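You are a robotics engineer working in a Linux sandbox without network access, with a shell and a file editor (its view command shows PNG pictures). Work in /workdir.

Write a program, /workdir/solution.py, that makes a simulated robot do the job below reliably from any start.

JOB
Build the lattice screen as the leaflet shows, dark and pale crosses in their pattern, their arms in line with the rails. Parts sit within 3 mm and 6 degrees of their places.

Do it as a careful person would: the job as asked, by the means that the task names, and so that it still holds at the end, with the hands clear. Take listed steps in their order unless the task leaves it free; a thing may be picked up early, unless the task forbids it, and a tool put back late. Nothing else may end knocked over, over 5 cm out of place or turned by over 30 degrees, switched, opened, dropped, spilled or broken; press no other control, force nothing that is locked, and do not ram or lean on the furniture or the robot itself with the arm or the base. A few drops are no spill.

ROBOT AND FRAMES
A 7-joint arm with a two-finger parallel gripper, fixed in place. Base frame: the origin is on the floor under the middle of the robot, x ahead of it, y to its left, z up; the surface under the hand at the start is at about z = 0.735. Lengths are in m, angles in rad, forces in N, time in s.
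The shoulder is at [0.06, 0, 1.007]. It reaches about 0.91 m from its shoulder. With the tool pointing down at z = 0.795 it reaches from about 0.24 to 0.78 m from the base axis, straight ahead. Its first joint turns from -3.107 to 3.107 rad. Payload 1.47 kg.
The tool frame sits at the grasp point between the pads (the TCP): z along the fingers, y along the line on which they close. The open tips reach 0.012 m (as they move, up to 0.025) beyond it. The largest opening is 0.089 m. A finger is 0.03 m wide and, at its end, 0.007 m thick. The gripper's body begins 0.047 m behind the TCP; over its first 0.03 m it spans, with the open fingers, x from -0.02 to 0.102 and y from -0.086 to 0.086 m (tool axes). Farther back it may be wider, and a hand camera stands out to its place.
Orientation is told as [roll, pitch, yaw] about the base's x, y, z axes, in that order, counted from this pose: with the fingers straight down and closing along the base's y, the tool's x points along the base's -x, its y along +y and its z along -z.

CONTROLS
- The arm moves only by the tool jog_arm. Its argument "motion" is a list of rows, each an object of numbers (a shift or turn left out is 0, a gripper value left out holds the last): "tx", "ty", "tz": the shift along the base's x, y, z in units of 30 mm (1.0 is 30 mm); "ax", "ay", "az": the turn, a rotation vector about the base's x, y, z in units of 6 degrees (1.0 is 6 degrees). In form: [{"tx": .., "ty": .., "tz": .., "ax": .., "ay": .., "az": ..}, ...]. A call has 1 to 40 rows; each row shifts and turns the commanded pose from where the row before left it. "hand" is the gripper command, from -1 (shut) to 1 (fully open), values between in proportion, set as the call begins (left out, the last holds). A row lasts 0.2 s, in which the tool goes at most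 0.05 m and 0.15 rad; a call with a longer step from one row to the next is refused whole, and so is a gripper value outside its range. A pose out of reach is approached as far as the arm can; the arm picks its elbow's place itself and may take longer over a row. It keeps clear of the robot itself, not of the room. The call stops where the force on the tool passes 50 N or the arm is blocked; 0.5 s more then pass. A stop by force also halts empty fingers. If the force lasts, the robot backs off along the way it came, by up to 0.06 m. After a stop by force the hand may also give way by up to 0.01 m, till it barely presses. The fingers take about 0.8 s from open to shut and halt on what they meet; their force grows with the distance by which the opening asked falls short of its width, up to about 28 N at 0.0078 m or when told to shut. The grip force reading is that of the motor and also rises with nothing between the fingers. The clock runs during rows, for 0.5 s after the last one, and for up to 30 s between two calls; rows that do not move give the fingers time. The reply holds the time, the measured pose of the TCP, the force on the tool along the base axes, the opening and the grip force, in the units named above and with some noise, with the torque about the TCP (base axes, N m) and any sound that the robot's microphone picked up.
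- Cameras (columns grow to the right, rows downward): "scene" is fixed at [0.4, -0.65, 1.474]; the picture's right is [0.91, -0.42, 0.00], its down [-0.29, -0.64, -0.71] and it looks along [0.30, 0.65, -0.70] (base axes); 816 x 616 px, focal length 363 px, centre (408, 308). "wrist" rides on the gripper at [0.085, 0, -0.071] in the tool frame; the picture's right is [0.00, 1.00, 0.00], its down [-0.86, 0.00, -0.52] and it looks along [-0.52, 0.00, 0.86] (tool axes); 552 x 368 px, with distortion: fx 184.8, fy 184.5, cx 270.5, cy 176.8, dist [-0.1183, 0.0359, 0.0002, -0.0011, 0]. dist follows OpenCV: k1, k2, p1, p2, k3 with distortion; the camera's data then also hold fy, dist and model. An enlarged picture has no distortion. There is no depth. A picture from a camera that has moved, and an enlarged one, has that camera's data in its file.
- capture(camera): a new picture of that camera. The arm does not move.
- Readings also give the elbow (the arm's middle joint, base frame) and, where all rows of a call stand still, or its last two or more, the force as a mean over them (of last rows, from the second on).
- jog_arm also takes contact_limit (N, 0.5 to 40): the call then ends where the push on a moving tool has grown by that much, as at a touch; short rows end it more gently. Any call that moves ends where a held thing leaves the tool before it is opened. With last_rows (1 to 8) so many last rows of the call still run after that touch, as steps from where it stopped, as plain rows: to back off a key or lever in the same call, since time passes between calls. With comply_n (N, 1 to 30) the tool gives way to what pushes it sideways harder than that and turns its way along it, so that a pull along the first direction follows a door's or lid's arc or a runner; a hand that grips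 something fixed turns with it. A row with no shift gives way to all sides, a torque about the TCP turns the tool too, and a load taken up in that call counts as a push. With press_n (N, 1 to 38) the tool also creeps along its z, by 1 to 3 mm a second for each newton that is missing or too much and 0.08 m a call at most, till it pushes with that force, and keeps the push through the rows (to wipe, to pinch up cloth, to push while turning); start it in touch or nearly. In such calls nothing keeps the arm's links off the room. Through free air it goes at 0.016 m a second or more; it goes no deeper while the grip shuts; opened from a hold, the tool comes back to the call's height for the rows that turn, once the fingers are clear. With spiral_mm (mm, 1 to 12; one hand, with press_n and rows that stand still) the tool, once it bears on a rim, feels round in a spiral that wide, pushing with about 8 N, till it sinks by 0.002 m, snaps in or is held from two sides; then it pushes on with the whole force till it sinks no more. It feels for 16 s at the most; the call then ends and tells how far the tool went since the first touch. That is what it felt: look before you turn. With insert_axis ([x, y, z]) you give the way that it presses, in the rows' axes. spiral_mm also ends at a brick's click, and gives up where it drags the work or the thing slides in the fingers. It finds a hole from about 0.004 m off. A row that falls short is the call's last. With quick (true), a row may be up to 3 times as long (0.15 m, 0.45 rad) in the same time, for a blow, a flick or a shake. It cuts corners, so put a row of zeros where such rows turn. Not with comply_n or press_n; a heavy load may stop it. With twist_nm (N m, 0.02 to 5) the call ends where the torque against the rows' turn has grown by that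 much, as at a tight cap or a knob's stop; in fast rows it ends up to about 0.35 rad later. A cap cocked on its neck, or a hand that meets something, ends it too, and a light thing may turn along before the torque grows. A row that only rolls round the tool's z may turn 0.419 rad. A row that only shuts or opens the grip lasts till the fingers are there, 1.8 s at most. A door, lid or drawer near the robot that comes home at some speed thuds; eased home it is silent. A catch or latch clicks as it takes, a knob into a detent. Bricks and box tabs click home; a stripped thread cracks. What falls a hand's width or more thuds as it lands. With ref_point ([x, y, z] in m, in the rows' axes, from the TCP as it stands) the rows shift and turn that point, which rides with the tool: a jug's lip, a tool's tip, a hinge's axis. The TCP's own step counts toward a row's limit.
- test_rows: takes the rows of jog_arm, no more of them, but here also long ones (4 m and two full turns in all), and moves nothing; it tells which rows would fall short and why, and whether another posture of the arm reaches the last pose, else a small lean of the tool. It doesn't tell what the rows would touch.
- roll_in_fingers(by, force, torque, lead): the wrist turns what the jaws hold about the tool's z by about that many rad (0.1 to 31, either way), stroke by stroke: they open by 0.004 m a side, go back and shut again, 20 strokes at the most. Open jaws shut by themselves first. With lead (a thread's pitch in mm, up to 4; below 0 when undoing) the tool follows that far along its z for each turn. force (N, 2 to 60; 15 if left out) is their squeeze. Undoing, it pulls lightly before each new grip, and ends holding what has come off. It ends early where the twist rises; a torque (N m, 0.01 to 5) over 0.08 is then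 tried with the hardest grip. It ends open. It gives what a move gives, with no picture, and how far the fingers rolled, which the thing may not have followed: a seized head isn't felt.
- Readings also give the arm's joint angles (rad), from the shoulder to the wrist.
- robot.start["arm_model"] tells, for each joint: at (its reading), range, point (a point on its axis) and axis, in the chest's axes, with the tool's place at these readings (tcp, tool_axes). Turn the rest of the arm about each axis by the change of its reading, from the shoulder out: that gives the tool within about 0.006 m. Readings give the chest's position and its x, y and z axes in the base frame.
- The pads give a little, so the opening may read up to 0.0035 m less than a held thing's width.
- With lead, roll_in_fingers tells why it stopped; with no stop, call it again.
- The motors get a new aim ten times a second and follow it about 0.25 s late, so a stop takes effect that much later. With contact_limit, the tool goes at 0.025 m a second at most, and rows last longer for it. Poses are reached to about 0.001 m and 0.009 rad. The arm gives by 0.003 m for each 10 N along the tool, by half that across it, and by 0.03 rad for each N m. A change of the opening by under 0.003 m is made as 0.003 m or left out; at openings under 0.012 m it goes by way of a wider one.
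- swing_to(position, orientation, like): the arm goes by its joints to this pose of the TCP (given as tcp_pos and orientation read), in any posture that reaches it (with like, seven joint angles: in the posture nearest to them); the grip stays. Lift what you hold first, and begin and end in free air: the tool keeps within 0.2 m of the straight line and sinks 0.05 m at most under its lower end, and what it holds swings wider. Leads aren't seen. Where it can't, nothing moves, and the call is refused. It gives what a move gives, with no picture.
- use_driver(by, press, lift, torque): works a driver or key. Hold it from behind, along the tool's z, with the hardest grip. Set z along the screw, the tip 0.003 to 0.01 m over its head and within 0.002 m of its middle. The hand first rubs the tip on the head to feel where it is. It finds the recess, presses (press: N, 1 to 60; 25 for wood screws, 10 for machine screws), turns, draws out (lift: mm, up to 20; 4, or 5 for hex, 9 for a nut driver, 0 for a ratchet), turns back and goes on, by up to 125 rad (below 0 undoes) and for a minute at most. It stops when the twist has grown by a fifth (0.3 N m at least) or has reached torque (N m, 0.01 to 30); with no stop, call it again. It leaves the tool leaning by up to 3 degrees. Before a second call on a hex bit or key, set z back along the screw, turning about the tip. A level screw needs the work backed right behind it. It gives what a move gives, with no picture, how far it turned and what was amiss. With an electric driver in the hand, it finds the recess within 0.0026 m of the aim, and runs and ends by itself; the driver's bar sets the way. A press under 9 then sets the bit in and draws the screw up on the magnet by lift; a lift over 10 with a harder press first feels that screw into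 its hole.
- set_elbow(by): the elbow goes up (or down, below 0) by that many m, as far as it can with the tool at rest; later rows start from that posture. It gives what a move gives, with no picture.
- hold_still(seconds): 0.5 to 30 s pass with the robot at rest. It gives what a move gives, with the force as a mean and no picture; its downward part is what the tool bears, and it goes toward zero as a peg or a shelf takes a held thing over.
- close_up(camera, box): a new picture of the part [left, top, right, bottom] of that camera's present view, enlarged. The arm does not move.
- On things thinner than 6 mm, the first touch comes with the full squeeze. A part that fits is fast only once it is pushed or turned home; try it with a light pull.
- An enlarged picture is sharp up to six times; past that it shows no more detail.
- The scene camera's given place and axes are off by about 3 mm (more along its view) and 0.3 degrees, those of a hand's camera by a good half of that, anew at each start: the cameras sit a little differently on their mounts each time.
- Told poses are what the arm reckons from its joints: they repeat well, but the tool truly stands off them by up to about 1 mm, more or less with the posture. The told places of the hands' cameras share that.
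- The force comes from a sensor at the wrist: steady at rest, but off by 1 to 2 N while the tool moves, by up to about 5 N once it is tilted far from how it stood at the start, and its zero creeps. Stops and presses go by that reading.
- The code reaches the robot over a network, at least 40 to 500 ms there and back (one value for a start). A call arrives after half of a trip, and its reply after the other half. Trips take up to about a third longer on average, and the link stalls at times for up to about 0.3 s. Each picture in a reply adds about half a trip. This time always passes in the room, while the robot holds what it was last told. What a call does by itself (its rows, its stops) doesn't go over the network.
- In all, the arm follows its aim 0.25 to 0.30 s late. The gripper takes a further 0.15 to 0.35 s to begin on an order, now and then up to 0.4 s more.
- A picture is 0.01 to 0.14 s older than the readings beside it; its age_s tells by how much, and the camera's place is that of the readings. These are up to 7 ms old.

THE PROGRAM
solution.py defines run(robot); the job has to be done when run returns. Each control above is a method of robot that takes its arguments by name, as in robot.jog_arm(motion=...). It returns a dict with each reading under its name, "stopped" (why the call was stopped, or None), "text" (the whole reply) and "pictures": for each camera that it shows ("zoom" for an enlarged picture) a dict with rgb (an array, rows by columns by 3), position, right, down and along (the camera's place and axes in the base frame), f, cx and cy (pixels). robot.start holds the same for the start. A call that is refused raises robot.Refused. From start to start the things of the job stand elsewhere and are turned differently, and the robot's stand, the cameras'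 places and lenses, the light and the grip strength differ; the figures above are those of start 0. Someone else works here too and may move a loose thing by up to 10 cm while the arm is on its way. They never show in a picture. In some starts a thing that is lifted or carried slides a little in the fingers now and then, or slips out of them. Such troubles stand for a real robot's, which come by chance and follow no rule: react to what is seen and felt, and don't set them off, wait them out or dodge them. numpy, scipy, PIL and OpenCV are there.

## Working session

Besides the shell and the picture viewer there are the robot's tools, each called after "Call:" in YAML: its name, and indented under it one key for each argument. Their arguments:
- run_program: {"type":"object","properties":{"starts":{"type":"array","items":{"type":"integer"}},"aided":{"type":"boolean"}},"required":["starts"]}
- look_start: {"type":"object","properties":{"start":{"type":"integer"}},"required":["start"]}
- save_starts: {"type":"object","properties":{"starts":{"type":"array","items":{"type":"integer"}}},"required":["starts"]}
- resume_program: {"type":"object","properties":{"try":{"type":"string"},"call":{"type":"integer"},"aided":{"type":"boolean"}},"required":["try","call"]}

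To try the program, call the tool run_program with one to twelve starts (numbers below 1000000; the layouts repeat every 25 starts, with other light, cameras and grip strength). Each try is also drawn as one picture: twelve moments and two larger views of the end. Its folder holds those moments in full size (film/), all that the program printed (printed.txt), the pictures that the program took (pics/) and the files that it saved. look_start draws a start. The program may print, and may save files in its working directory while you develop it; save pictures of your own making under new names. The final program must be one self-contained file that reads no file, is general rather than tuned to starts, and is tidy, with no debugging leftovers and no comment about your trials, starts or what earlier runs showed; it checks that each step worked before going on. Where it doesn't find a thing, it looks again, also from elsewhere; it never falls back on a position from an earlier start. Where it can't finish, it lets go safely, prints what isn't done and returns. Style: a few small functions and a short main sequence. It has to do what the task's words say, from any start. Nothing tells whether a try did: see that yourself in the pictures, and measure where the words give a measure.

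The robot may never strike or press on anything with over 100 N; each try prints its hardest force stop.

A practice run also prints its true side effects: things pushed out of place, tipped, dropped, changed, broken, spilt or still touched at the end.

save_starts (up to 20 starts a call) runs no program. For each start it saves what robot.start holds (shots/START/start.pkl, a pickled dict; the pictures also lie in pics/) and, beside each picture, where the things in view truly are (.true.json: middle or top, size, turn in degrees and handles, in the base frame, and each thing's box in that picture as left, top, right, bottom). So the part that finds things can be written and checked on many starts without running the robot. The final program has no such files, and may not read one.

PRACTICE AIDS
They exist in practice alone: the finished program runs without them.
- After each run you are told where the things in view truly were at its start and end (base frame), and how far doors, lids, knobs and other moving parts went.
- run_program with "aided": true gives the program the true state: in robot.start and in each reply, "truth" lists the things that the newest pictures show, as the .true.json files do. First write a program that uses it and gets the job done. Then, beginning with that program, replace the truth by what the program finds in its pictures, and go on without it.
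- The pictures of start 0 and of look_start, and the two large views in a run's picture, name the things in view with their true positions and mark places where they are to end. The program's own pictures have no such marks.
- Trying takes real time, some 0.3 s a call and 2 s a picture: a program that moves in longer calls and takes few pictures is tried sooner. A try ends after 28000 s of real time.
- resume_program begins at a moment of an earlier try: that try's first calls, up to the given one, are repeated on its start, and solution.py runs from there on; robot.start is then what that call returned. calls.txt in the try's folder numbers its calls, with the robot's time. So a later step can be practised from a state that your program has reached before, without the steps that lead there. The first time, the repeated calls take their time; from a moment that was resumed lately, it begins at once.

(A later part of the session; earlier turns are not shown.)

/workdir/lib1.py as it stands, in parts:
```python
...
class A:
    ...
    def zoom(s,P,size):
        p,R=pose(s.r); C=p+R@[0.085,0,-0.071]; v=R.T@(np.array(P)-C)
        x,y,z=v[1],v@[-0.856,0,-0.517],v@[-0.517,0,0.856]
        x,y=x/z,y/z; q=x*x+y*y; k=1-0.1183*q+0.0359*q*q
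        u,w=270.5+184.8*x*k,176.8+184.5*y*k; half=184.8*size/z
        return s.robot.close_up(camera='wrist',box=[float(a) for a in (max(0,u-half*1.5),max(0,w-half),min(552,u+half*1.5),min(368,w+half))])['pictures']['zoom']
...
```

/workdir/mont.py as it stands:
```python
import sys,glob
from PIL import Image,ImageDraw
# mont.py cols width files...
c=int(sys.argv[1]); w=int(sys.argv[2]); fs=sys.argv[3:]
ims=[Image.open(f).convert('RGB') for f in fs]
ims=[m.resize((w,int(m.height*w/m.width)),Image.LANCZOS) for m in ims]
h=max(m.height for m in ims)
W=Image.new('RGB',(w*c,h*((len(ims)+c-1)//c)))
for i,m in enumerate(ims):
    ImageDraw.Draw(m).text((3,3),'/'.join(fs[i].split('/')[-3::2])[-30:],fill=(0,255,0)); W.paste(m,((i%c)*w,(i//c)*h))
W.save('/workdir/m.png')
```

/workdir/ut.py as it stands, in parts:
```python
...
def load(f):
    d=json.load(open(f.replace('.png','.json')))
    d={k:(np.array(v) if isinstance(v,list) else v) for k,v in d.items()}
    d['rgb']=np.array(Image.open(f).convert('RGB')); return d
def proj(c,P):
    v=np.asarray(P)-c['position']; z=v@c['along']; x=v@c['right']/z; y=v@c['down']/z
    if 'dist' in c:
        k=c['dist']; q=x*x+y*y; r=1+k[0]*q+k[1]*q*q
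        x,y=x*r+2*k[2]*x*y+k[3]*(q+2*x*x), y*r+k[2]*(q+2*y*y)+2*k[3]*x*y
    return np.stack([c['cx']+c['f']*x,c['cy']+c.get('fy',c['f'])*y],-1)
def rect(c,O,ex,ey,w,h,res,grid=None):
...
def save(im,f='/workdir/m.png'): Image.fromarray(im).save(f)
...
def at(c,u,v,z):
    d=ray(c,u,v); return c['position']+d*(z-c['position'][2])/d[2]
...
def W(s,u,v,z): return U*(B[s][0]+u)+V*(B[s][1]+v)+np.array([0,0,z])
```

```bash
cd /workdir; grep -E "swing|hand" runs/006_start0/log.txt | cut -c1-200| head -20; python3 mont.py 3 552 $(ls runs/006_start0/pics/*.png | tail -n +3 | sed -n '1,8p;12p');  ls runs/006_start0/pics/*.png | xargs -n1 basename | tr '\n' ' '
```

```text
swing | 7.5 [0.4405, 0.3596, 0.9001] [0.002, 0.002, 1.222] F [0.1, 0.2, 0.1] T [-0.03, 0.02, 0.0] gap 0.0887 0.0 [0.803, 0.248, -0.051, 1.929, 0.017, 0.969, 2.665] None {}
hand 1 | 8.8 [0.4404, 0.3597, 0.9002] [0.002, 0.002, 1.222] F [-0.1, 0.1, 0.1] T [-0.03, -0.02, 0.0] gap 0.0887 0.1 [0.803, 0.246, -0.049, 1.929, 0.016, 0.969, 2.665] None {}
hand 1 | 11.5 [0.4596, 0.3851, 0.8496] [0.002, 0.0, 1.222] F [0.1, 0.3, 0.0] T [-0.05, 0.01, 0.0] gap 0.0887 0.0 [0.805, 0.412, -0.044, 1.848, 0.024, 0.881, 2.67] None {}
swing | 19.0 [0.4299, 0.3753, 0.9001] [-0.002, 0.002, -0.785] F [0.4, 0.3, -0.3] T [-0.05, 0.06, 0.0] gap 0.0887 0.0 [0.74, 0.257, 0.056, 1.916, -0.016, 0.97, -1.553] None {}
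hand 1 | 20.3 [0.4299, 0.3752, 0.9] [-0.002, 0.002, -0.785] F [0.2, 0.4, -0.1] T [-0.07, 0.03, 0.01] gap 0.0887 0.0 [0.74, 0.257, 0.056, 1.916, -0.016, 0.97, -1.553] None {}
hand 1 | 23.7 [0.5202, 0.2901, 0.8602] [0.001, -0.004, -0.784] F [0.0, -0.2, -0.2] T [0.02, 0.0, 0.0] gap 0.0887 0.0 [0.571, 0.361, -0.007, 1.89, 0.0, 0.888, -1.794] None {}
hand 1 | 26.5 [0.5202, 0.2901, 0.8601] [0.0, -0.004, -0.784] F [0.0, 0.0, -0.3] T [-0.01, -0.01, -0.01] gap 0.0887 0.1 [0.571, 0.361, -0.007, 1.89, 0.0, 0.888, -1.794] None {}
hand 0 | 30.1 [0.5202, 0.2902, 0.8602] [0.001, -0.004, -0.784] F [0.0, 0.0, 0.1] T [0.01, 0.01, 0.0] gap 0.0444 0.1 [0.571, 0.361, -0.007, 1.89, 0.0, 0.888, -1.794] None {}
hand -0.5 | 33.2 [0.5202, 0.2902, 0.8602] [0.0, -0.004, -0.784] F [-0.1, -0.2, -0.2] T [0.02, -0.02, 0.0] gap 0.0223 0.2 [0.571, 0.361, -0.007, 1.89, 0.0, 0.888, -1.794] None {}
hand -0.8 | 36.2 [0.5202, 0.2902, 0.8602] [0.0, -0.004, -0.784] F [0.0, -0.1, -0.2] T [0.0, 0.01, 0.0] gap 0.0093 0.0 [0.571, 0.361, -0.007, 1.89, 0.0, 0.888, -1.794] None {}
hand -1 | 39.1 [0.5202, 0.2902, 0.8602] [0.0, -0.004, -0.784] F [0.1, 0.0, -0.1] T [0.0, 0.01, 0.0] gap 0.0 21.6 [0.571, 0.361, -0.007, 1.89, 0.0, 0.888, -1.794] None {}
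000_scene.png 000_wrist.png 005_zoom.png 008_zoom.png 009_zoom.png 015_zoom.png 016_zoom.png 019_zoom.png 020_zoom.png 023_wrist.png 026_wrist.png 028_wrist.png 031_wrist.png 033_wrist.png 
```

View /workdir/m.png

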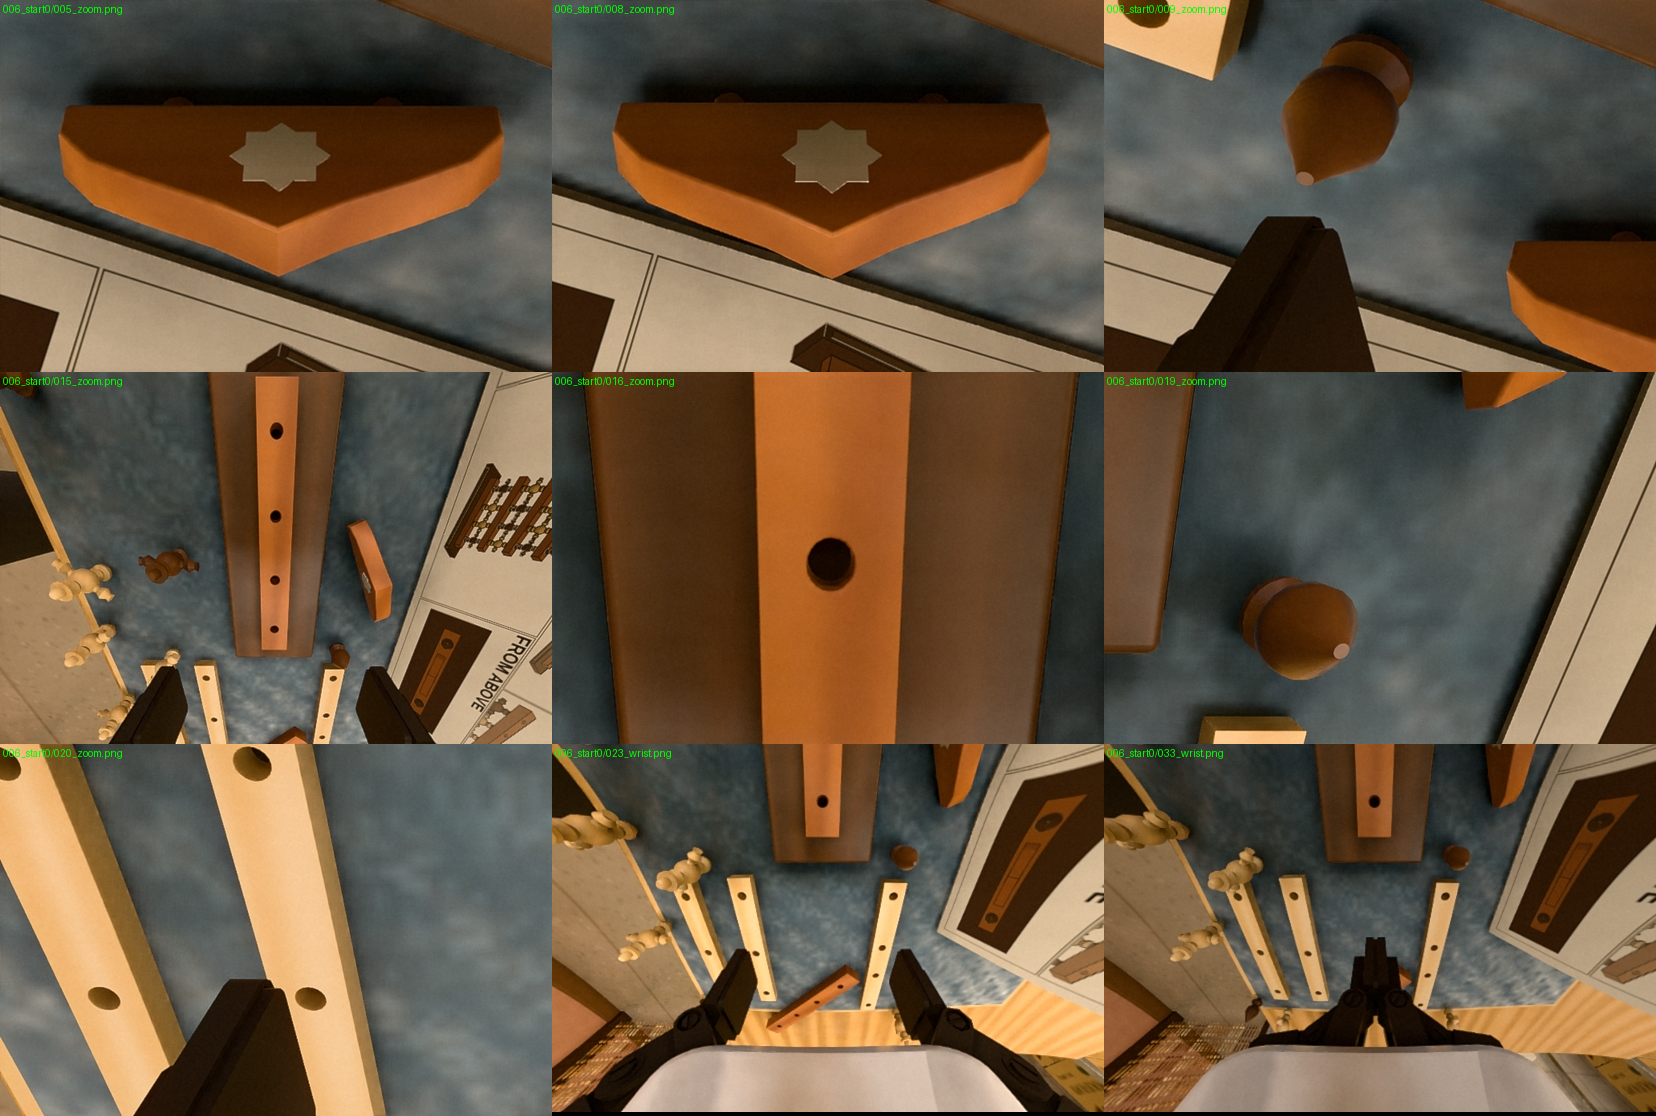

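```bash
cd /workdir; python3 - <<'E'
from ut import *
Z=np.array([0,0,1.])
c=load('runs/006_start0/pics/008_zoom.png'); a=np.radians(-20); ex=np.array([np.cos(a),np.sin(a),0]); ey=np.cross(Z,ex)
g=lambda im:(255*(im/255.)**0.6).astype(np.uint8)
A=g(rect(c,np.array([0.484,0.453,0.768])-ey*0.007,ex,Z,0.12,0.07,0.00015,0.002))
c=load('runs/002_start0/pics/008_zoom.png'); P=at(c,672,235,0.746); P[2]=0.766; v=P-c['position']; v/=np.linalg.norm(v); e1=np.cross(v,Z); e1/=np.linalg.norm(e1)
Bm=g(rect(c,P,e1,Z,0.04,0.07,0.00015,0.002))
# lying finial in start 10
best=[]
for f in sorted(glob.glob('runs/005_start10/pics/*zoom.png'))[:-1]:
    c=load(f); uv=proj(c,[0.82,0.162,0.745])
    if 20<uv[0]<530 and 20<uv[1]<350: best.append((np.linalg.norm(c['position']-[0.82,0.162,0.745])/c['f'],f))
c=load(min(best)[1]); print(min(best))
Cm=g(rect(c,[0.82,0.162,0.745],U,V,0.07,0.07,0.00015,0.002))
c=load('runs/006_start0/pics/015_zoom.png')
D=g(rect(c,[0.401,0.408,0.760],U,V,0.28,0.11,0.28/1533,0.005))
top=np.hstack([A,Bm,Cm]); w=min(top.shape[1],D.shape[1])
save(np.vstack([top[:,:w],D[:,:w]]))
E
```

```text
(np.float64(0.0010401956740191153), 'runs/005_start10/pics/042_zoom.png')
```

View /workdir/m.png

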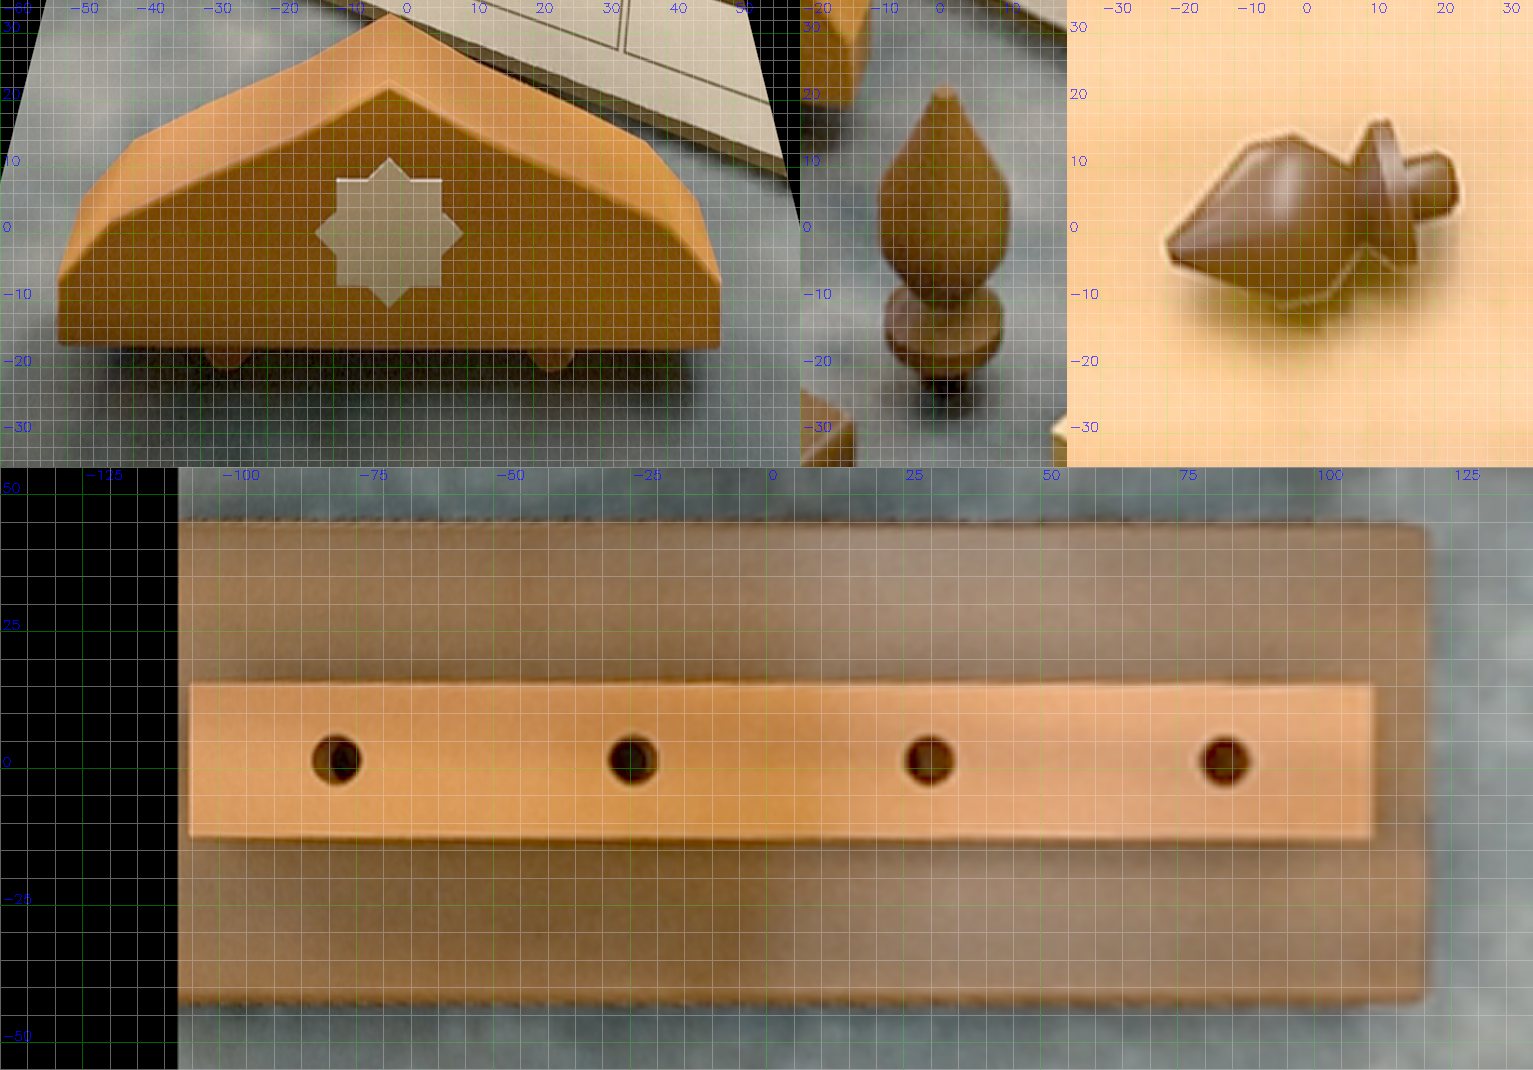

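```bash
cd /workdir
mkdir -p src; cat > src/a_geometry.py <<'E'
"""Builds the lattice screen of the leaflet from the loose parts on the table.

Parts are found by matching their outlines in pictures of the hand camera. Poses
are 4x4 matrices in the robot's base frame; lengths are in metres.
"""
import itertools
from dataclasses import dataclass

import cv2
import numpy as np
from scipy import ndimage
from scipy.spatial.transform import Rotation

MM = 0.001
DEG = np.pi / 180
X, Y, Z = np.eye(3)


# ---------------------------------------------------------------- poses

def unit(v):
    return v / (np.linalg.norm(v, axis=-1, keepdims=True) + 1e-12)


def pose(place=(0, 0, 0), turn=(0, 0, 0)):
    """Poses from places and rotation vectors; takes arrays of them as well."""
    place, turn = np.broadcast_arrays(np.asarray(place, float), np.asarray(turn, float))
    result = np.zeros(place.shape[:-1] + (4, 4))
    matrices = Rotation.from_rotvec(turn.reshape(-1, 3).copy()).as_matrix()
    result[..., :3, :3] = matrices.reshape(place.shape[:-1] + (3, 3))
    result[..., :3, 3] = place
    result[..., 3, 3] = 1
    return result


def frame(place, x, y, z):
    result = np.eye(4)
    result[:3] = np.column_stack([x, y, z, place])
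    return result


def inverse(t):
    return np.linalg.inv(t)


def apply(t, points):
    return np.asarray(points) @ t[:3, :3].T + t[:3, 3]


def nudged(t, shift=(0, 0, 0), turn=(0, 0, 0)):
    """The pose shifted, and turned about its own origin, along the outer axes."""
    result = pose(shift, turn) @ np.where(np.arange(4) < 3, t, np.eye(4))
    result[..., :3, 3] += t[..., :3, 3]
    return result


def difference(a, b):
    """Shift and rotation vector that take pose a to pose b."""
    return b[:3, 3] - a[:3, 3], Rotation.from_matrix(b[:3, :3] @ a[:3, :3].T).as_rotvec()


def grid(*axes):
    return np.stack(np.meshgrid(*axes, indexing="ij"), -1).reshape(-1, len(axes))


# ---------------------------------------------------------------- shapes

def line_samples(a, b, face1, face2, sharp, step):
    """Rows of point, tangent, the normals of both faces, and whether it is a crease."""
    count = max(1, round(np.linalg.norm(b - a) / step))
    along = (np.arange(count) + 0.5)[:, None] / count
    rest = np.tile(np.r_[unit(b - a), face1, face2, sharp], (count, 1))
    return np.hstack([a + along * (b - a), rest])


class Lathe:
    """A turned body; its profile lists (height, radius) in mm from bottom to top."""

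    def __init__(self, profile, place=np.eye(4), facets=36):
        self.place = place
        self.height, self.radius = np.array(profile, float).T * MM
        z = np.r_[self.height[0], self.height, self.height[-1]]
        r = np.r_[0, self.radius, 0]
        slopes = unit(np.c_[np.diff(z), -np.diff(r)])
        half = np.pi / facets
        rows = []
        for angle in np.arange(facets) * 2 * half:
            before, out, middle, after = (np.array([np.cos(a), np.sin(a), 0]) for a in
                                          (angle - half, angle, angle + half, angle + 2 * half))
            for i in range(1, len(z) - 1):
                below, above = (s[0] * middle + s[1] * Z for s in slopes[i - 1:i + 1])
                rows.append(line_samples(r[i] * out + z[i] * Z, r[i] * after + z[i] * Z,
                                         below, above, below @ above < 0.8, 2 * MM))
                if i < len(z) - 2 and slopes[i, 0] > 0.1:
                    rows.append(line_samples(r[i] * out + z[i] * Z, r[i + 1] * out + z[i + 1] * Z,
                                             slopes[i, 0] * before + slopes[i, 1] * Z, above, 0, MM))
        self.edges = np.vstack(rows)

    def contains(self, p):
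        radius = np.interp(p[..., 2], self.height, self.radius, left=0, right=0)
        return np.hypot(p[..., 0], p[..., 1]) < radius - 0.25 * MM


class Slab:
    """A board with a flat bottom; its top lists (x, height) in mm, and may have holes."""

    def __init__(self, top, bottom, thickness, holes=(), bore=8.5, place=np.eye(4)):
        self.place = place
        self.x, self.top = np.array(top, float).T * MM
        self.bottom, self.half = bottom * MM, thickness * MM / 2
        corners = np.c_[np.r_[self.x[0], self.x, self.x[-1]], np.zeros(len(self.x) + 2),
                        np.r_[self.bottom, self.top, self.bottom]]
        following = np.roll(corners, -1, axis=0)
        normals = np.cross(unit(following - corners), Y)
        rows = []
        for i, (a, b) in enumerate(zip(corners, following)):
            rows.append(line_samples(a - self.half * Y, a + self.half * Y, normals[i - 1], normals[i],
                                     normals[i - 1] @ normals[i] < 0.8, 2 * MM))
            for side in (-Y, Y):
                rows.append(line_samples(a + self.half * side, b + self.half * side,
                                         normals[i], side, 1, 2 * MM))
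        angles = np.linspace(0, 2 * np.pi, 25)
        rim = np.c_[np.cos(angles), np.sin(angles), 0 * angles] * bore * MM / 2
        for x, (z, face) in itertools.product(holes, ((self.top[0], Z), (self.bottom, -Z))):
            ring = rim + (x * MM, 0, z)
            rows += [line_samples(a, b, face, -face, 1, MM) for a, b in zip(ring, ring[1:])]
            for row in rows[-24:]:
                row[:, 9:12] = 0
        self.edges = np.vstack(rows)

    def contains(self, p):
        top = np.interp(p[..., 0], self.x, self.top, left=-1, right=-1)
        skin = 0.25 * MM
        return ((abs(p[..., 1]) < self.half - skin) & (abs(p[..., 0]) < self.x[-1] - skin)
                & (p[..., 2] > self.bottom + skin) & (p[..., 2] < top - skin))


class Shape:
    """A rigid part made of lathes and slabs, with the edges that a camera can see of it."""

    SIGHTS = unit(np.random.default_rng(0).normal(size=(700, 3)))

    def __init__(self, *bodies):
        self.bodies = [(body, inverse(body.place)) for body in bodies]
        rows = []
        for body in bodies:
            edges = body.edges.copy()
            edges[:, :12] = (edges[:, :12].reshape(-1, 4, 3) @ body.place[:3, :3].T).reshape(-1, 12)
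            edges[:, :3] += body.place[:3, 3]
            rows.append(edges)
        edges = np.vstack(rows)
        self.edges = edges[~self.contains(edges[:, :3])]
        self.size = np.linalg.norm(self.edges[:, :3], axis=1).max()
        self.sketches = np.full((len(self.SIGHTS), 72, 6), np.nan, np.float32)

    def contains(self, points):
        return np.any([body.contains(apply(back, points)) for body, back in self.bodies], axis=0)

    def outline(self, eye, creases=True):
        """Points and tangents of the edges in sight of the eye, in the part's frame."""
        sight = unit(eye - self.edges[:, :3])
        first, second = (np.einsum("ij,ij->i", self.edges[:, k:k + 3], sight) > 0.01 for k in (6, 9))
        shown = (first != second) | (first & second & (self.edges[:, 12] > 0) & creases)
        edges, sight = self.edges[shown], sight[shown]
        steps = np.r_[1:12:1.0, 12:40:2.0, 40:80:4.0] * MM
        hidden = self.contains(edges[:, None, :3] + sight[:, None] * steps[:, None]).any(axis=1)
        return edges[~hidden, :6]

    def sketch(self, sights):
        """A few outline samples for each direction of sight, worked out when first needed."""
        nearest = np.argmax(sights @ self.SIGHTS.T, axis=1)
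        for i in np.unique(nearest[np.isnan(self.sketches[nearest, 0, 0])]):
            edges = self.outline(self.SIGHTS[i] * 0.3, creases=False)
            self.sketches[i] = edges[np.random.default_rng(i).permutation(len(edges))[
                np.arange(72) % len(edges)]]
        return self.sketches[nearest]


def bar(length, width, height, holes=(), bore=8.5, lift=0):
    top = [(-length / 2, height / 2 + lift), (length / 2, height / 2 + lift)]
    return Slab(top, lift - height / 2, width, holes, bore)


def mirrored(half):
    return [(-a, b) for a, b in reversed(half) if a] + list(half)


def peg(foot):
    return [(foot, 2.4), (foot + 2, 3.75), (foot + 8, 3.75)]


HOLES = (-75, -25, 25, 75)
SPINDLE = [(0, 10), (3, 9.7), (7.5, 7.8), (11, 4.2), (15.5, 6.7), (20, 4.3), (23, 8), (26, 8),
           (26.001, 3.75), (32, 3.75), (34, 2.4)]
ARMS = [(9, 3.8), (12, 2.9), (17, 5.6), (21.5, 2.9), (24, 3.9)]
GABLE = [(0, 24), (13, 16.5), (29, 10), (42, 3), (50, -6)]
BUD = [(-13.999, 9), (-11.5, 9), (-7.5, 4.5), (-2, 8.5), (4, 10), (10, 8), (22, 1.5)]
SHAPES = {
    "cross": Shape(Lathe(mirrored(SPINDLE)), Lathe(mirrored(ARMS), pose(turn=90 * DEG * Y))),
    "finial": Shape(Lathe(peg(-22) + BUD)),
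    "crest": Shape(Slab(mirrored(GABLE), -16, 14),
                   *(Lathe(peg(-24), pose((x * MM, 0, 0))) for x in HOLES[1:3])),
    "rail": Shape(bar(200, 26, 18, HOLES)),
    "foot": Shape(bar(240, 88, 16, lift=-9), bar(200, 26, 18, HOLES, lift=8)),
}
E
cat > src/b_vision.py <<'E'


# ---------------------------------------------------------------- pictures

class View:
    """An undistorted picture of the hand camera with its edge strengths."""

    mount = np.eye(4)       # how the camera truly sits, against its told place

    def __init__(self, picture):
        self.told = frame(picture["position"], picture["right"], picture["down"], picture["along"])
        self.told[:3, :3] = Rotation.from_matrix(self.told[:3, :3]).as_matrix()
        self.f, self.centre = picture["f"], np.array([picture["cx"], picture["cy"]]) - 0.5
        self.rgb = cv2.GaussianBlur(picture["rgb"].astype(np.float32), (0, 0), 0.8)
        self.extent = np.array(self.rgb.shape[1::-1]) - 1
        level = cv2.GaussianBlur(self.rgb.mean(axis=2), (0, 0), 4)[..., None] + 25
        gx, gy = (cv2.Sobel(self.rgb, cv2.CV_32F, *d) / (8 * level) for d in ((1, 0), (0, 1)))
        self.tensor = np.dstack([(gx * gx - gy * gy).sum(2), 2 * (gx * gy).sum(2),
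                                 (gx * gx + gy * gy).sum(2)])
        self.faint = max(0.02 ** 2, 6 * np.quantile(self.tensor[..., 2], 0.3))
        self.fields = {}

    @property
    def camera(self):
        return self.told @ View.mount

    def pixels(self, local):
        return self.centre + self.f * local[..., :2] / np.maximum(local[..., 2:], 1e-3)

    def project(self, points):
        return self.pixels(apply(inverse(self.camera), points))

    def within(self, pixels, margin=2):
        return ((pixels >= margin) & (pixels <= self.extent - margin)).all(axis=-1)

    def scale(self, point):
        """Pixels to a metre at that point."""
        return self.f / max(apply(inverse(self.camera), point)[2], 0.02)

    def field(self, blur):
        """Doubled edge directions, of unit length at clear edges, spread over blur pixels."""
        blur = 1.3 ** round(np.log(max(blur, 0.6)) / np.log(1.3))
        if blur not in self.fields:
            directions = self.tensor[..., :2] / (self.tensor[..., 2:] + self.faint)
            self.fields[blur] = cv2.GaussianBlur(directions, (0, 0), blur) * np.hypot(1, blur / 1.6)
        return self.fields[blur]


def sample(image, pixels):
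    """The image's values at these pixels, zero outside it."""
    flat = pixels.reshape(-1, 2).astype(np.float32)
    padded = np.pad(flat, ((0, -len(flat) % 1024), (0, 0))).reshape(-1, 1024, 2)
    values = cv2.remap(image, padded, None, cv2.INTER_LINEAR)
    return values.reshape(padded.size // 2, -1)[:len(flat)].reshape(pixels.shape[:-1] + (-1,))


def picture_normals(points, tangents):
    """Unit normals in the picture of edges that are given in the camera's frame."""
    along = tangents[..., :2] * points[..., 2:] - points[..., :2] * tangents[..., 2:]
    return unit(np.stack([-along[..., 1], along[..., 0]], -1))


def doubled(normals):
    x, y = normals[..., 0], normals[..., 1]
    return np.stack([x * x - y * y, 2 * x * y], -1)


def match_edges(view, shape, where, reach, hidden=None):
    """Seeks the picture's edge across each outline sample, up to reach metres off.

    Gives the samples in the camera's frame, how each pixel offset changes with its sample's
    place, the offsets found, and their clearness from 0 to 1.
    """
    to_camera = inverse(view.camera) @ where
    edges = shape.outline(inverse(to_camera)[:3, 3])
    points, tangents = apply(to_camera, edges[:, :3]), edges[:, 3:] @ to_camera[:3, :3].T
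    pixels = view.pixels(points)
    kept = view.within(pixels, 3) & (abs((unit(points) * tangents).sum(1)) < 0.97)
    if hidden:
        kept &= ~hidden(view, apply(view.camera, points))
    points, tangents, pixels = points[kept], tangents[kept], pixels[kept]
    if not len(points):
        return points, points, np.zeros(0), np.zeros(0)
    normals = picture_normals(points, tangents)
    span = max(reach * view.scale(where[:3, 3]), 2.5)
    steps = np.arange(-np.ceil(span), np.ceil(span) + 0.1, 0.5)
    found = sample(view.tensor, pixels[:, None] + normals[:, None] * steps[:, None])
    aligned = (found[..., :2] * doubled(normals)[:, None]).sum(-1)
    strength = np.maximum(aligned - 0.6 * found[..., 2], 0) / 0.4
    peak = (strength[:, 1:-1] >= strength[:, :-2]) & (strength[:, 1:-1] > strength[:, 2:])
    clear = strength[:, 1:-1] / (strength[:, 1:-1] + view.faint) * peak
    best = np.argmax(clear * strength[:, 1:-1] ** 0.1 * np.exp(-(steps[1:-1] / span) ** 2), axis=1)
    rows = np.arange(len(points))
    left, middle, right = (np.sqrt(strength[rows, best + k]) for k in range(3))
    between = np.clip((left - right) / (left - 2 * middle + right - 1e-9) / 2, -0.5, 0.5)
    slopes = np.c_[normals, -(normals * points[:, :2]).sum(1) / points[:, 2]] * view.f / points[:, 2:]
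    return points, slopes, steps[best + 1] + between / 2, clear[rows, best]


def edge_equations(view, shape, where, reach, hidden=None):
    """Weighted equations in a nudge of the part (six unknowns) and of the camera (six more)."""
    points, slopes, offsets, clear = match_edges(view, shape, where, reach, hidden)
    scale = view.scale(where[:3, 3])
    outer = slopes @ view.camera[:3, :3].T
    arms = apply(view.camera, points) - where[:3, 3]
    rows = np.hstack([outer, np.cross(arms, outer), -slopes, -np.cross(points, slopes)])
    weights = np.sqrt(clear) / (1 + (offsets / max(reach * scale / 2.5, 0.9)) ** 2) / 3
    agree = clear * np.exp(-(offsets / max(0.4 * MM * scale, 1.0)) ** 2)
    return rows * weights[:, None], offsets * weights, agree


def fit(shape, where, views, reaches=(3, 3, 2, 2, 1.2, 1.2, 0.7, 0.7), trust=None, hidden=None):
    """Refines a pose on the pictures. Gives it and the share of its outline that they bear out.

    trust is a 6x6 matrix that weighs shift and turn away from the given pose.
    """
    start, agree = where, np.zeros(0)
    trust = np.diag([1 / 0.02] * 3 + [1 / 0.5] * 3) if trust is None else trust
    for reach in reaches:
        sets = [edge_equations(view, shape, where, reach * MM, hidden) for view in views]
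        rows, offsets, agree = (np.concatenate(column) for column in zip(*sets))
        step = np.linalg.lstsq(np.vstack([rows[:, :6], trust]),
                               np.r_[offsets, trust @ np.concatenate(difference(where, start))],
                               rcond=None)[0]
        where = nudged(where, step[:3], step[3:])
    return where, agree.sum() / max(len(agree), 60)


def calibrate(sightings):
    """Fits the camera's mount together with the poses of (shape, pose, views) sightings."""
    poses = [where for _, where, _ in sightings]
    doubt = np.array([2 * MM] * 3 + [0.25 * DEG] * 3)
    for reach in (4, 4, 3, 2, 1.5, 1, 0.7, 0.7):
        size = 6 * len(poses) + 6
        normal, right = np.eye(size), np.zeros(size)
        for i, (shape, _, views) in enumerate(sightings):
            at = np.r_[6 * i:6 * i + 6, size - 6:size]
            for view in views:
                rows, offsets, _ = edge_equations(view, shape, poses[i], reach * MM)
                normal[np.ix_(at, at)] += rows.T @ rows / 10
                right[at] += rows.T @ offsets / 10
        normal[-6:, -6:] += np.diag(doubt ** -2.0)
        right[-6:] -= np.concatenate(difference(np.eye(4), View.mount)) / doubt ** 2
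        steps = np.linalg.solve(normal, right).reshape(-1, 2, 3)
        poses = [nudged(where, *step) for where, step in zip(poses, steps)]
        View.mount = View.mount @ pose(*steps[-1])
    return poses


def rate(shape, poses, views, blur):
    """How well each of many poses lays the outline on the pictures' edges."""
    total, count = np.zeros(len(poses)), np.zeros(len(poses))
    for view in views:
        local = (inverse(view.camera) @ poses).astype(np.float32)
        turns, places = local[:, :3, :3], local[:, None, :3, 3]
        sketch = shape.sketch(unit(-(places @ turns)[:, 0]))
        points = sketch[..., :3] @ turns.transpose(0, 2, 1) + places
        normals = picture_normals(points, sketch[..., 3:] @ turns.transpose(0, 2, 1))
        pixels = view.pixels(points)
        field = view.field(blur * view.scale(poses[0, :3, 3]))
        total += (sample(field, pixels) * doubled(normals)).sum((1, 2))
        count += view.within(pixels).sum(1)
    return total / np.maximum(count, 100)
E
cat > build.sh <<'E'
#!/bin/bash
cd /workdir; cat src/[a-z]_*.py > sol_dev.py
E
chmod +x build.sh; ./build.sh
cat >> ut.py <<'E'
def overlay(S,view,items,half=None,mag=1,centre=None):
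    im=np.clip(255*(view.rgb/255)**0.7,0,255).astype(np.uint8)
    o=np.zeros(2)
    if half:
        c=view.project(items[0][1][:3,3] if centre is None else centre); h=half*view.scale(items[0][1][:3,3]); 
        mag=mag/(2*h); o=c-h
        im=cv2.warpAffine(im,np.array([[mag,0,-o[0]*mag],[0,mag,-o[1]*mag]]),(int(round(2*h*mag)),)*2,flags=cv2.INTER_CUBIC)
    else: im=cv2.warpAffine(im,np.array([[mag,0,0],[0,mag,0.]]),(int(im.shape[1]*mag),int(im.shape[0]*mag)),flags=cv2.INTER_CUBIC)
    for shape,T in items:
        e=shape.outline((S.inverse(T)@view.camera)[:3,3])
        for p in (view.project(S.apply(T,e[:,:3]))-o)*mag:
            if abs(p).max()<5000: cv2.circle(im,tuple(np.round(p*16).astype(int)),10,(0,255,0),-1,cv2.LINE_AA,4)
    return im
def tile(ims,c):
    h=max(i.shape[0] for i in ims); w=max(i.shape[1] for i in ims)
    out=np.zeros((h*((len(ims)+c-1)//c),w*c,3),np.uint8)
    for k,i in enumerate(ims): out[k//c*h:k//c*h+i.shape[0],k%c*w:k%c*w+i.shape[1]]=i
    return out
def truth(s): return json.load(open(f'/workdir/shots/{s}/pics/000_scene.true.json'))['things']
E
python3 - <<'E'
import time; t=time.time()
import sol_dev as S
print('import',time.time()-t)
from ut import *
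np.set_printoptions(precision=2,suppress=True,linewidth=150)
for s in (0,1,2,3,7,8):
    S.View.mount=np.eye(4)
    vs=[S.View(load(f)) for f in sorted(glob.glob(f'runs/005_start{s}/pics/*zoom.png'))[:-1]]
    T=S.pose(W(s,-0.005,0.001,0.761),[0,0,-np.pi/4])
    vv=[v for v in vs if v.within(v.project(T[:3,3]),20)]
    t=time.time(); T1,sc=S.fit(S.SHAPES['foot'],T,vv); 
    T2,=S.calibrate([(S.SHAPES['foot'],T1,vv)]); T2,sc2=S.fit(S.SHAPES['foot'],T2,vv)
    d=S.difference(np.eye(4),S.View.mount)
    print(s,len(vv),round(sc,2),round(sc2,2),S.difference(T,T2)[0]*1000,np.degrees(S.difference(T,T2)[1]),'mount',d[0]*1000,np.degrees(d[1]),round(time.time()-t,1))
    if s==0: save(tile([overlay(S,v,[(S.SHAPES['foot'],T2)],0.14,760) for v in vv[:2]],2))
E
```

```text
import 0.5079586505889893
0 9 0.45 0.48 [ 1.17  1.55 -1.67] [-0.54  0.94  0.04] mount [0.32 0.04 0.02] [0.02 0.02 0.02] 0.7
1 9 0.55 0.68 [-0.69  0.04  2.27] [-0.1   0.52  0.13] mount [-0.71 -0.57 -0.34] [-0.08  0.14 -0.25] 0.7
2 9 0.41 0.71 [-0.25 -0.96 -4.23] [-0.28  0.54  0.03] mount [ 0.1  -2.28 -1.34] [0.04 0.05 0.06] 0.7
3 9 0.56 0.71 [-1.19  0.29  1.26] [-0.24  0.49  0.09] mount [-0.78 -0.02 -0.  ] [-0.02  0.07 -0.11] 0.7
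7 9 0.63 0.67 [0.06 0.02 2.  ] [-0.09  0.46  0.04] mount [-0.03 -0.71 -0.41] [ 0.02 -0.01  0.08] 0.7
8 9 0.3 0.53 [ 0.36 -0.81  3.28] [-0.07  0.33  0.19] mount [-0.9  -0.16 -0.1 ] [ 0.03 -0.01  0.02] 0.7
```

View /workdir/m.png

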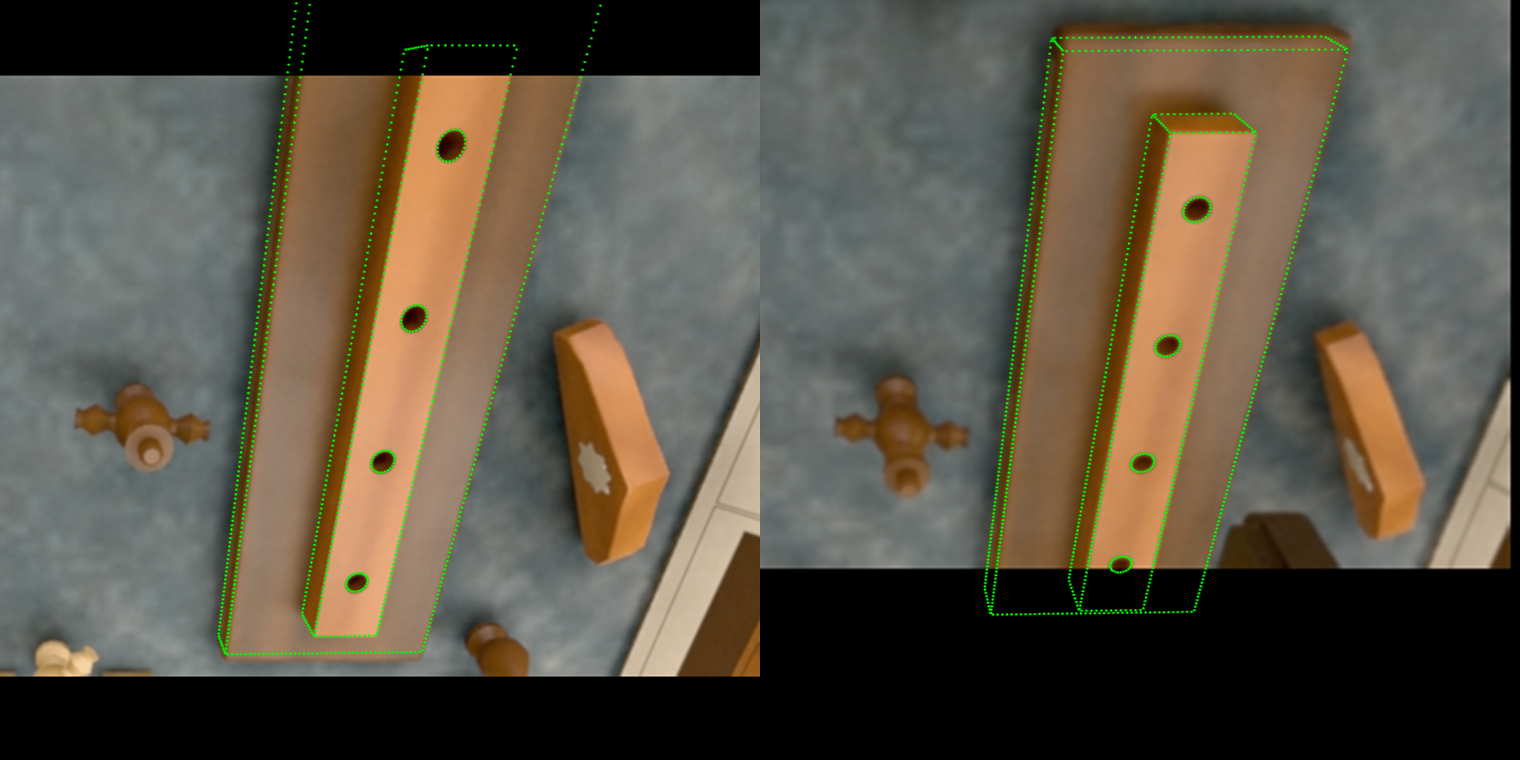

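```bash
cd /workdir; sed -i 's/bar(240, 88, 16, lift=-9)/bar(250, 90, 16, lift=-9)/' src/a_geometry.py; ./build.sh; cat > /tmp/t.py <<'E'
import sol_dev as S
from ut import *
import itertools
def tip(gap): return np.sqrt(0.055**2-(gap/2-0.009)**2)-0.030
def boxes(gap):
    g,t=gap/2*1000,tip(gap)*1000
    f=[(-16,16,g,g+7,t-14,t),(-16,16,g,g+13,t-40,t-12),(-12,12,g,g+22,t-52,t-38),(-12,12,g,g+35,t-72,t-50),(-12,12,30,max(g+42,72),-100,-47)]
    f+=[(a,b,-d,-c,e,h) for a,b,c,d,e,h in f]
    f+=[(-24,24,-56,56,-90,-47),(-40,40,-52,52,-190,-85),(-62,-30,-25,25,-150,-85),(68,104,-16,16,-100,-60),(30,85,-7,7,-135,-80)]
    return np.array(f)/1000
R0=np.diag([-1.,1,-1]); ims=[]
for f,yaw,gap in (('002',-45,0.0888),('005',-45,0.0336),('007',-135,0.0888)):
    c=load(f'runs/004_start2/pics/{f}_zoom.png'); im=(255*(c['rgb']/255)**0.6).astype(np.uint8).copy()
    T=S.pose([0.3,0.35,0.9704],[0,0,np.radians(yaw)]); T[:3,:3]=T[:3,:3]@R0
    for b in boxes(gap):
        P=np.array(list(itertools.product(*b.reshape(3,2)))); uv=proj(c,S.apply(T,P))
        for i in range(8):
            for k in (1,2,4):
                if not i&k: cv2.line(im,tuple(uv[i].round().astype(int)),tuple(uv[i|k].round().astype(int)),(0,255,0),1)
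    ims.append(im[:,120:680] if f!='005' else im[:,100:660])
save(tile(ims,3))
E
PYTHONPATH=. python3 /tmp/t.py
```

```text
Traceback (most recent call last):
  File "/tmp/t.py", line 1, in <module>
    import sol_dev as S
  File "/workdir/sol_dev.py", line 9, in <module>
    import cv2
ModuleNotFoundError: No module named 'cv2'
```

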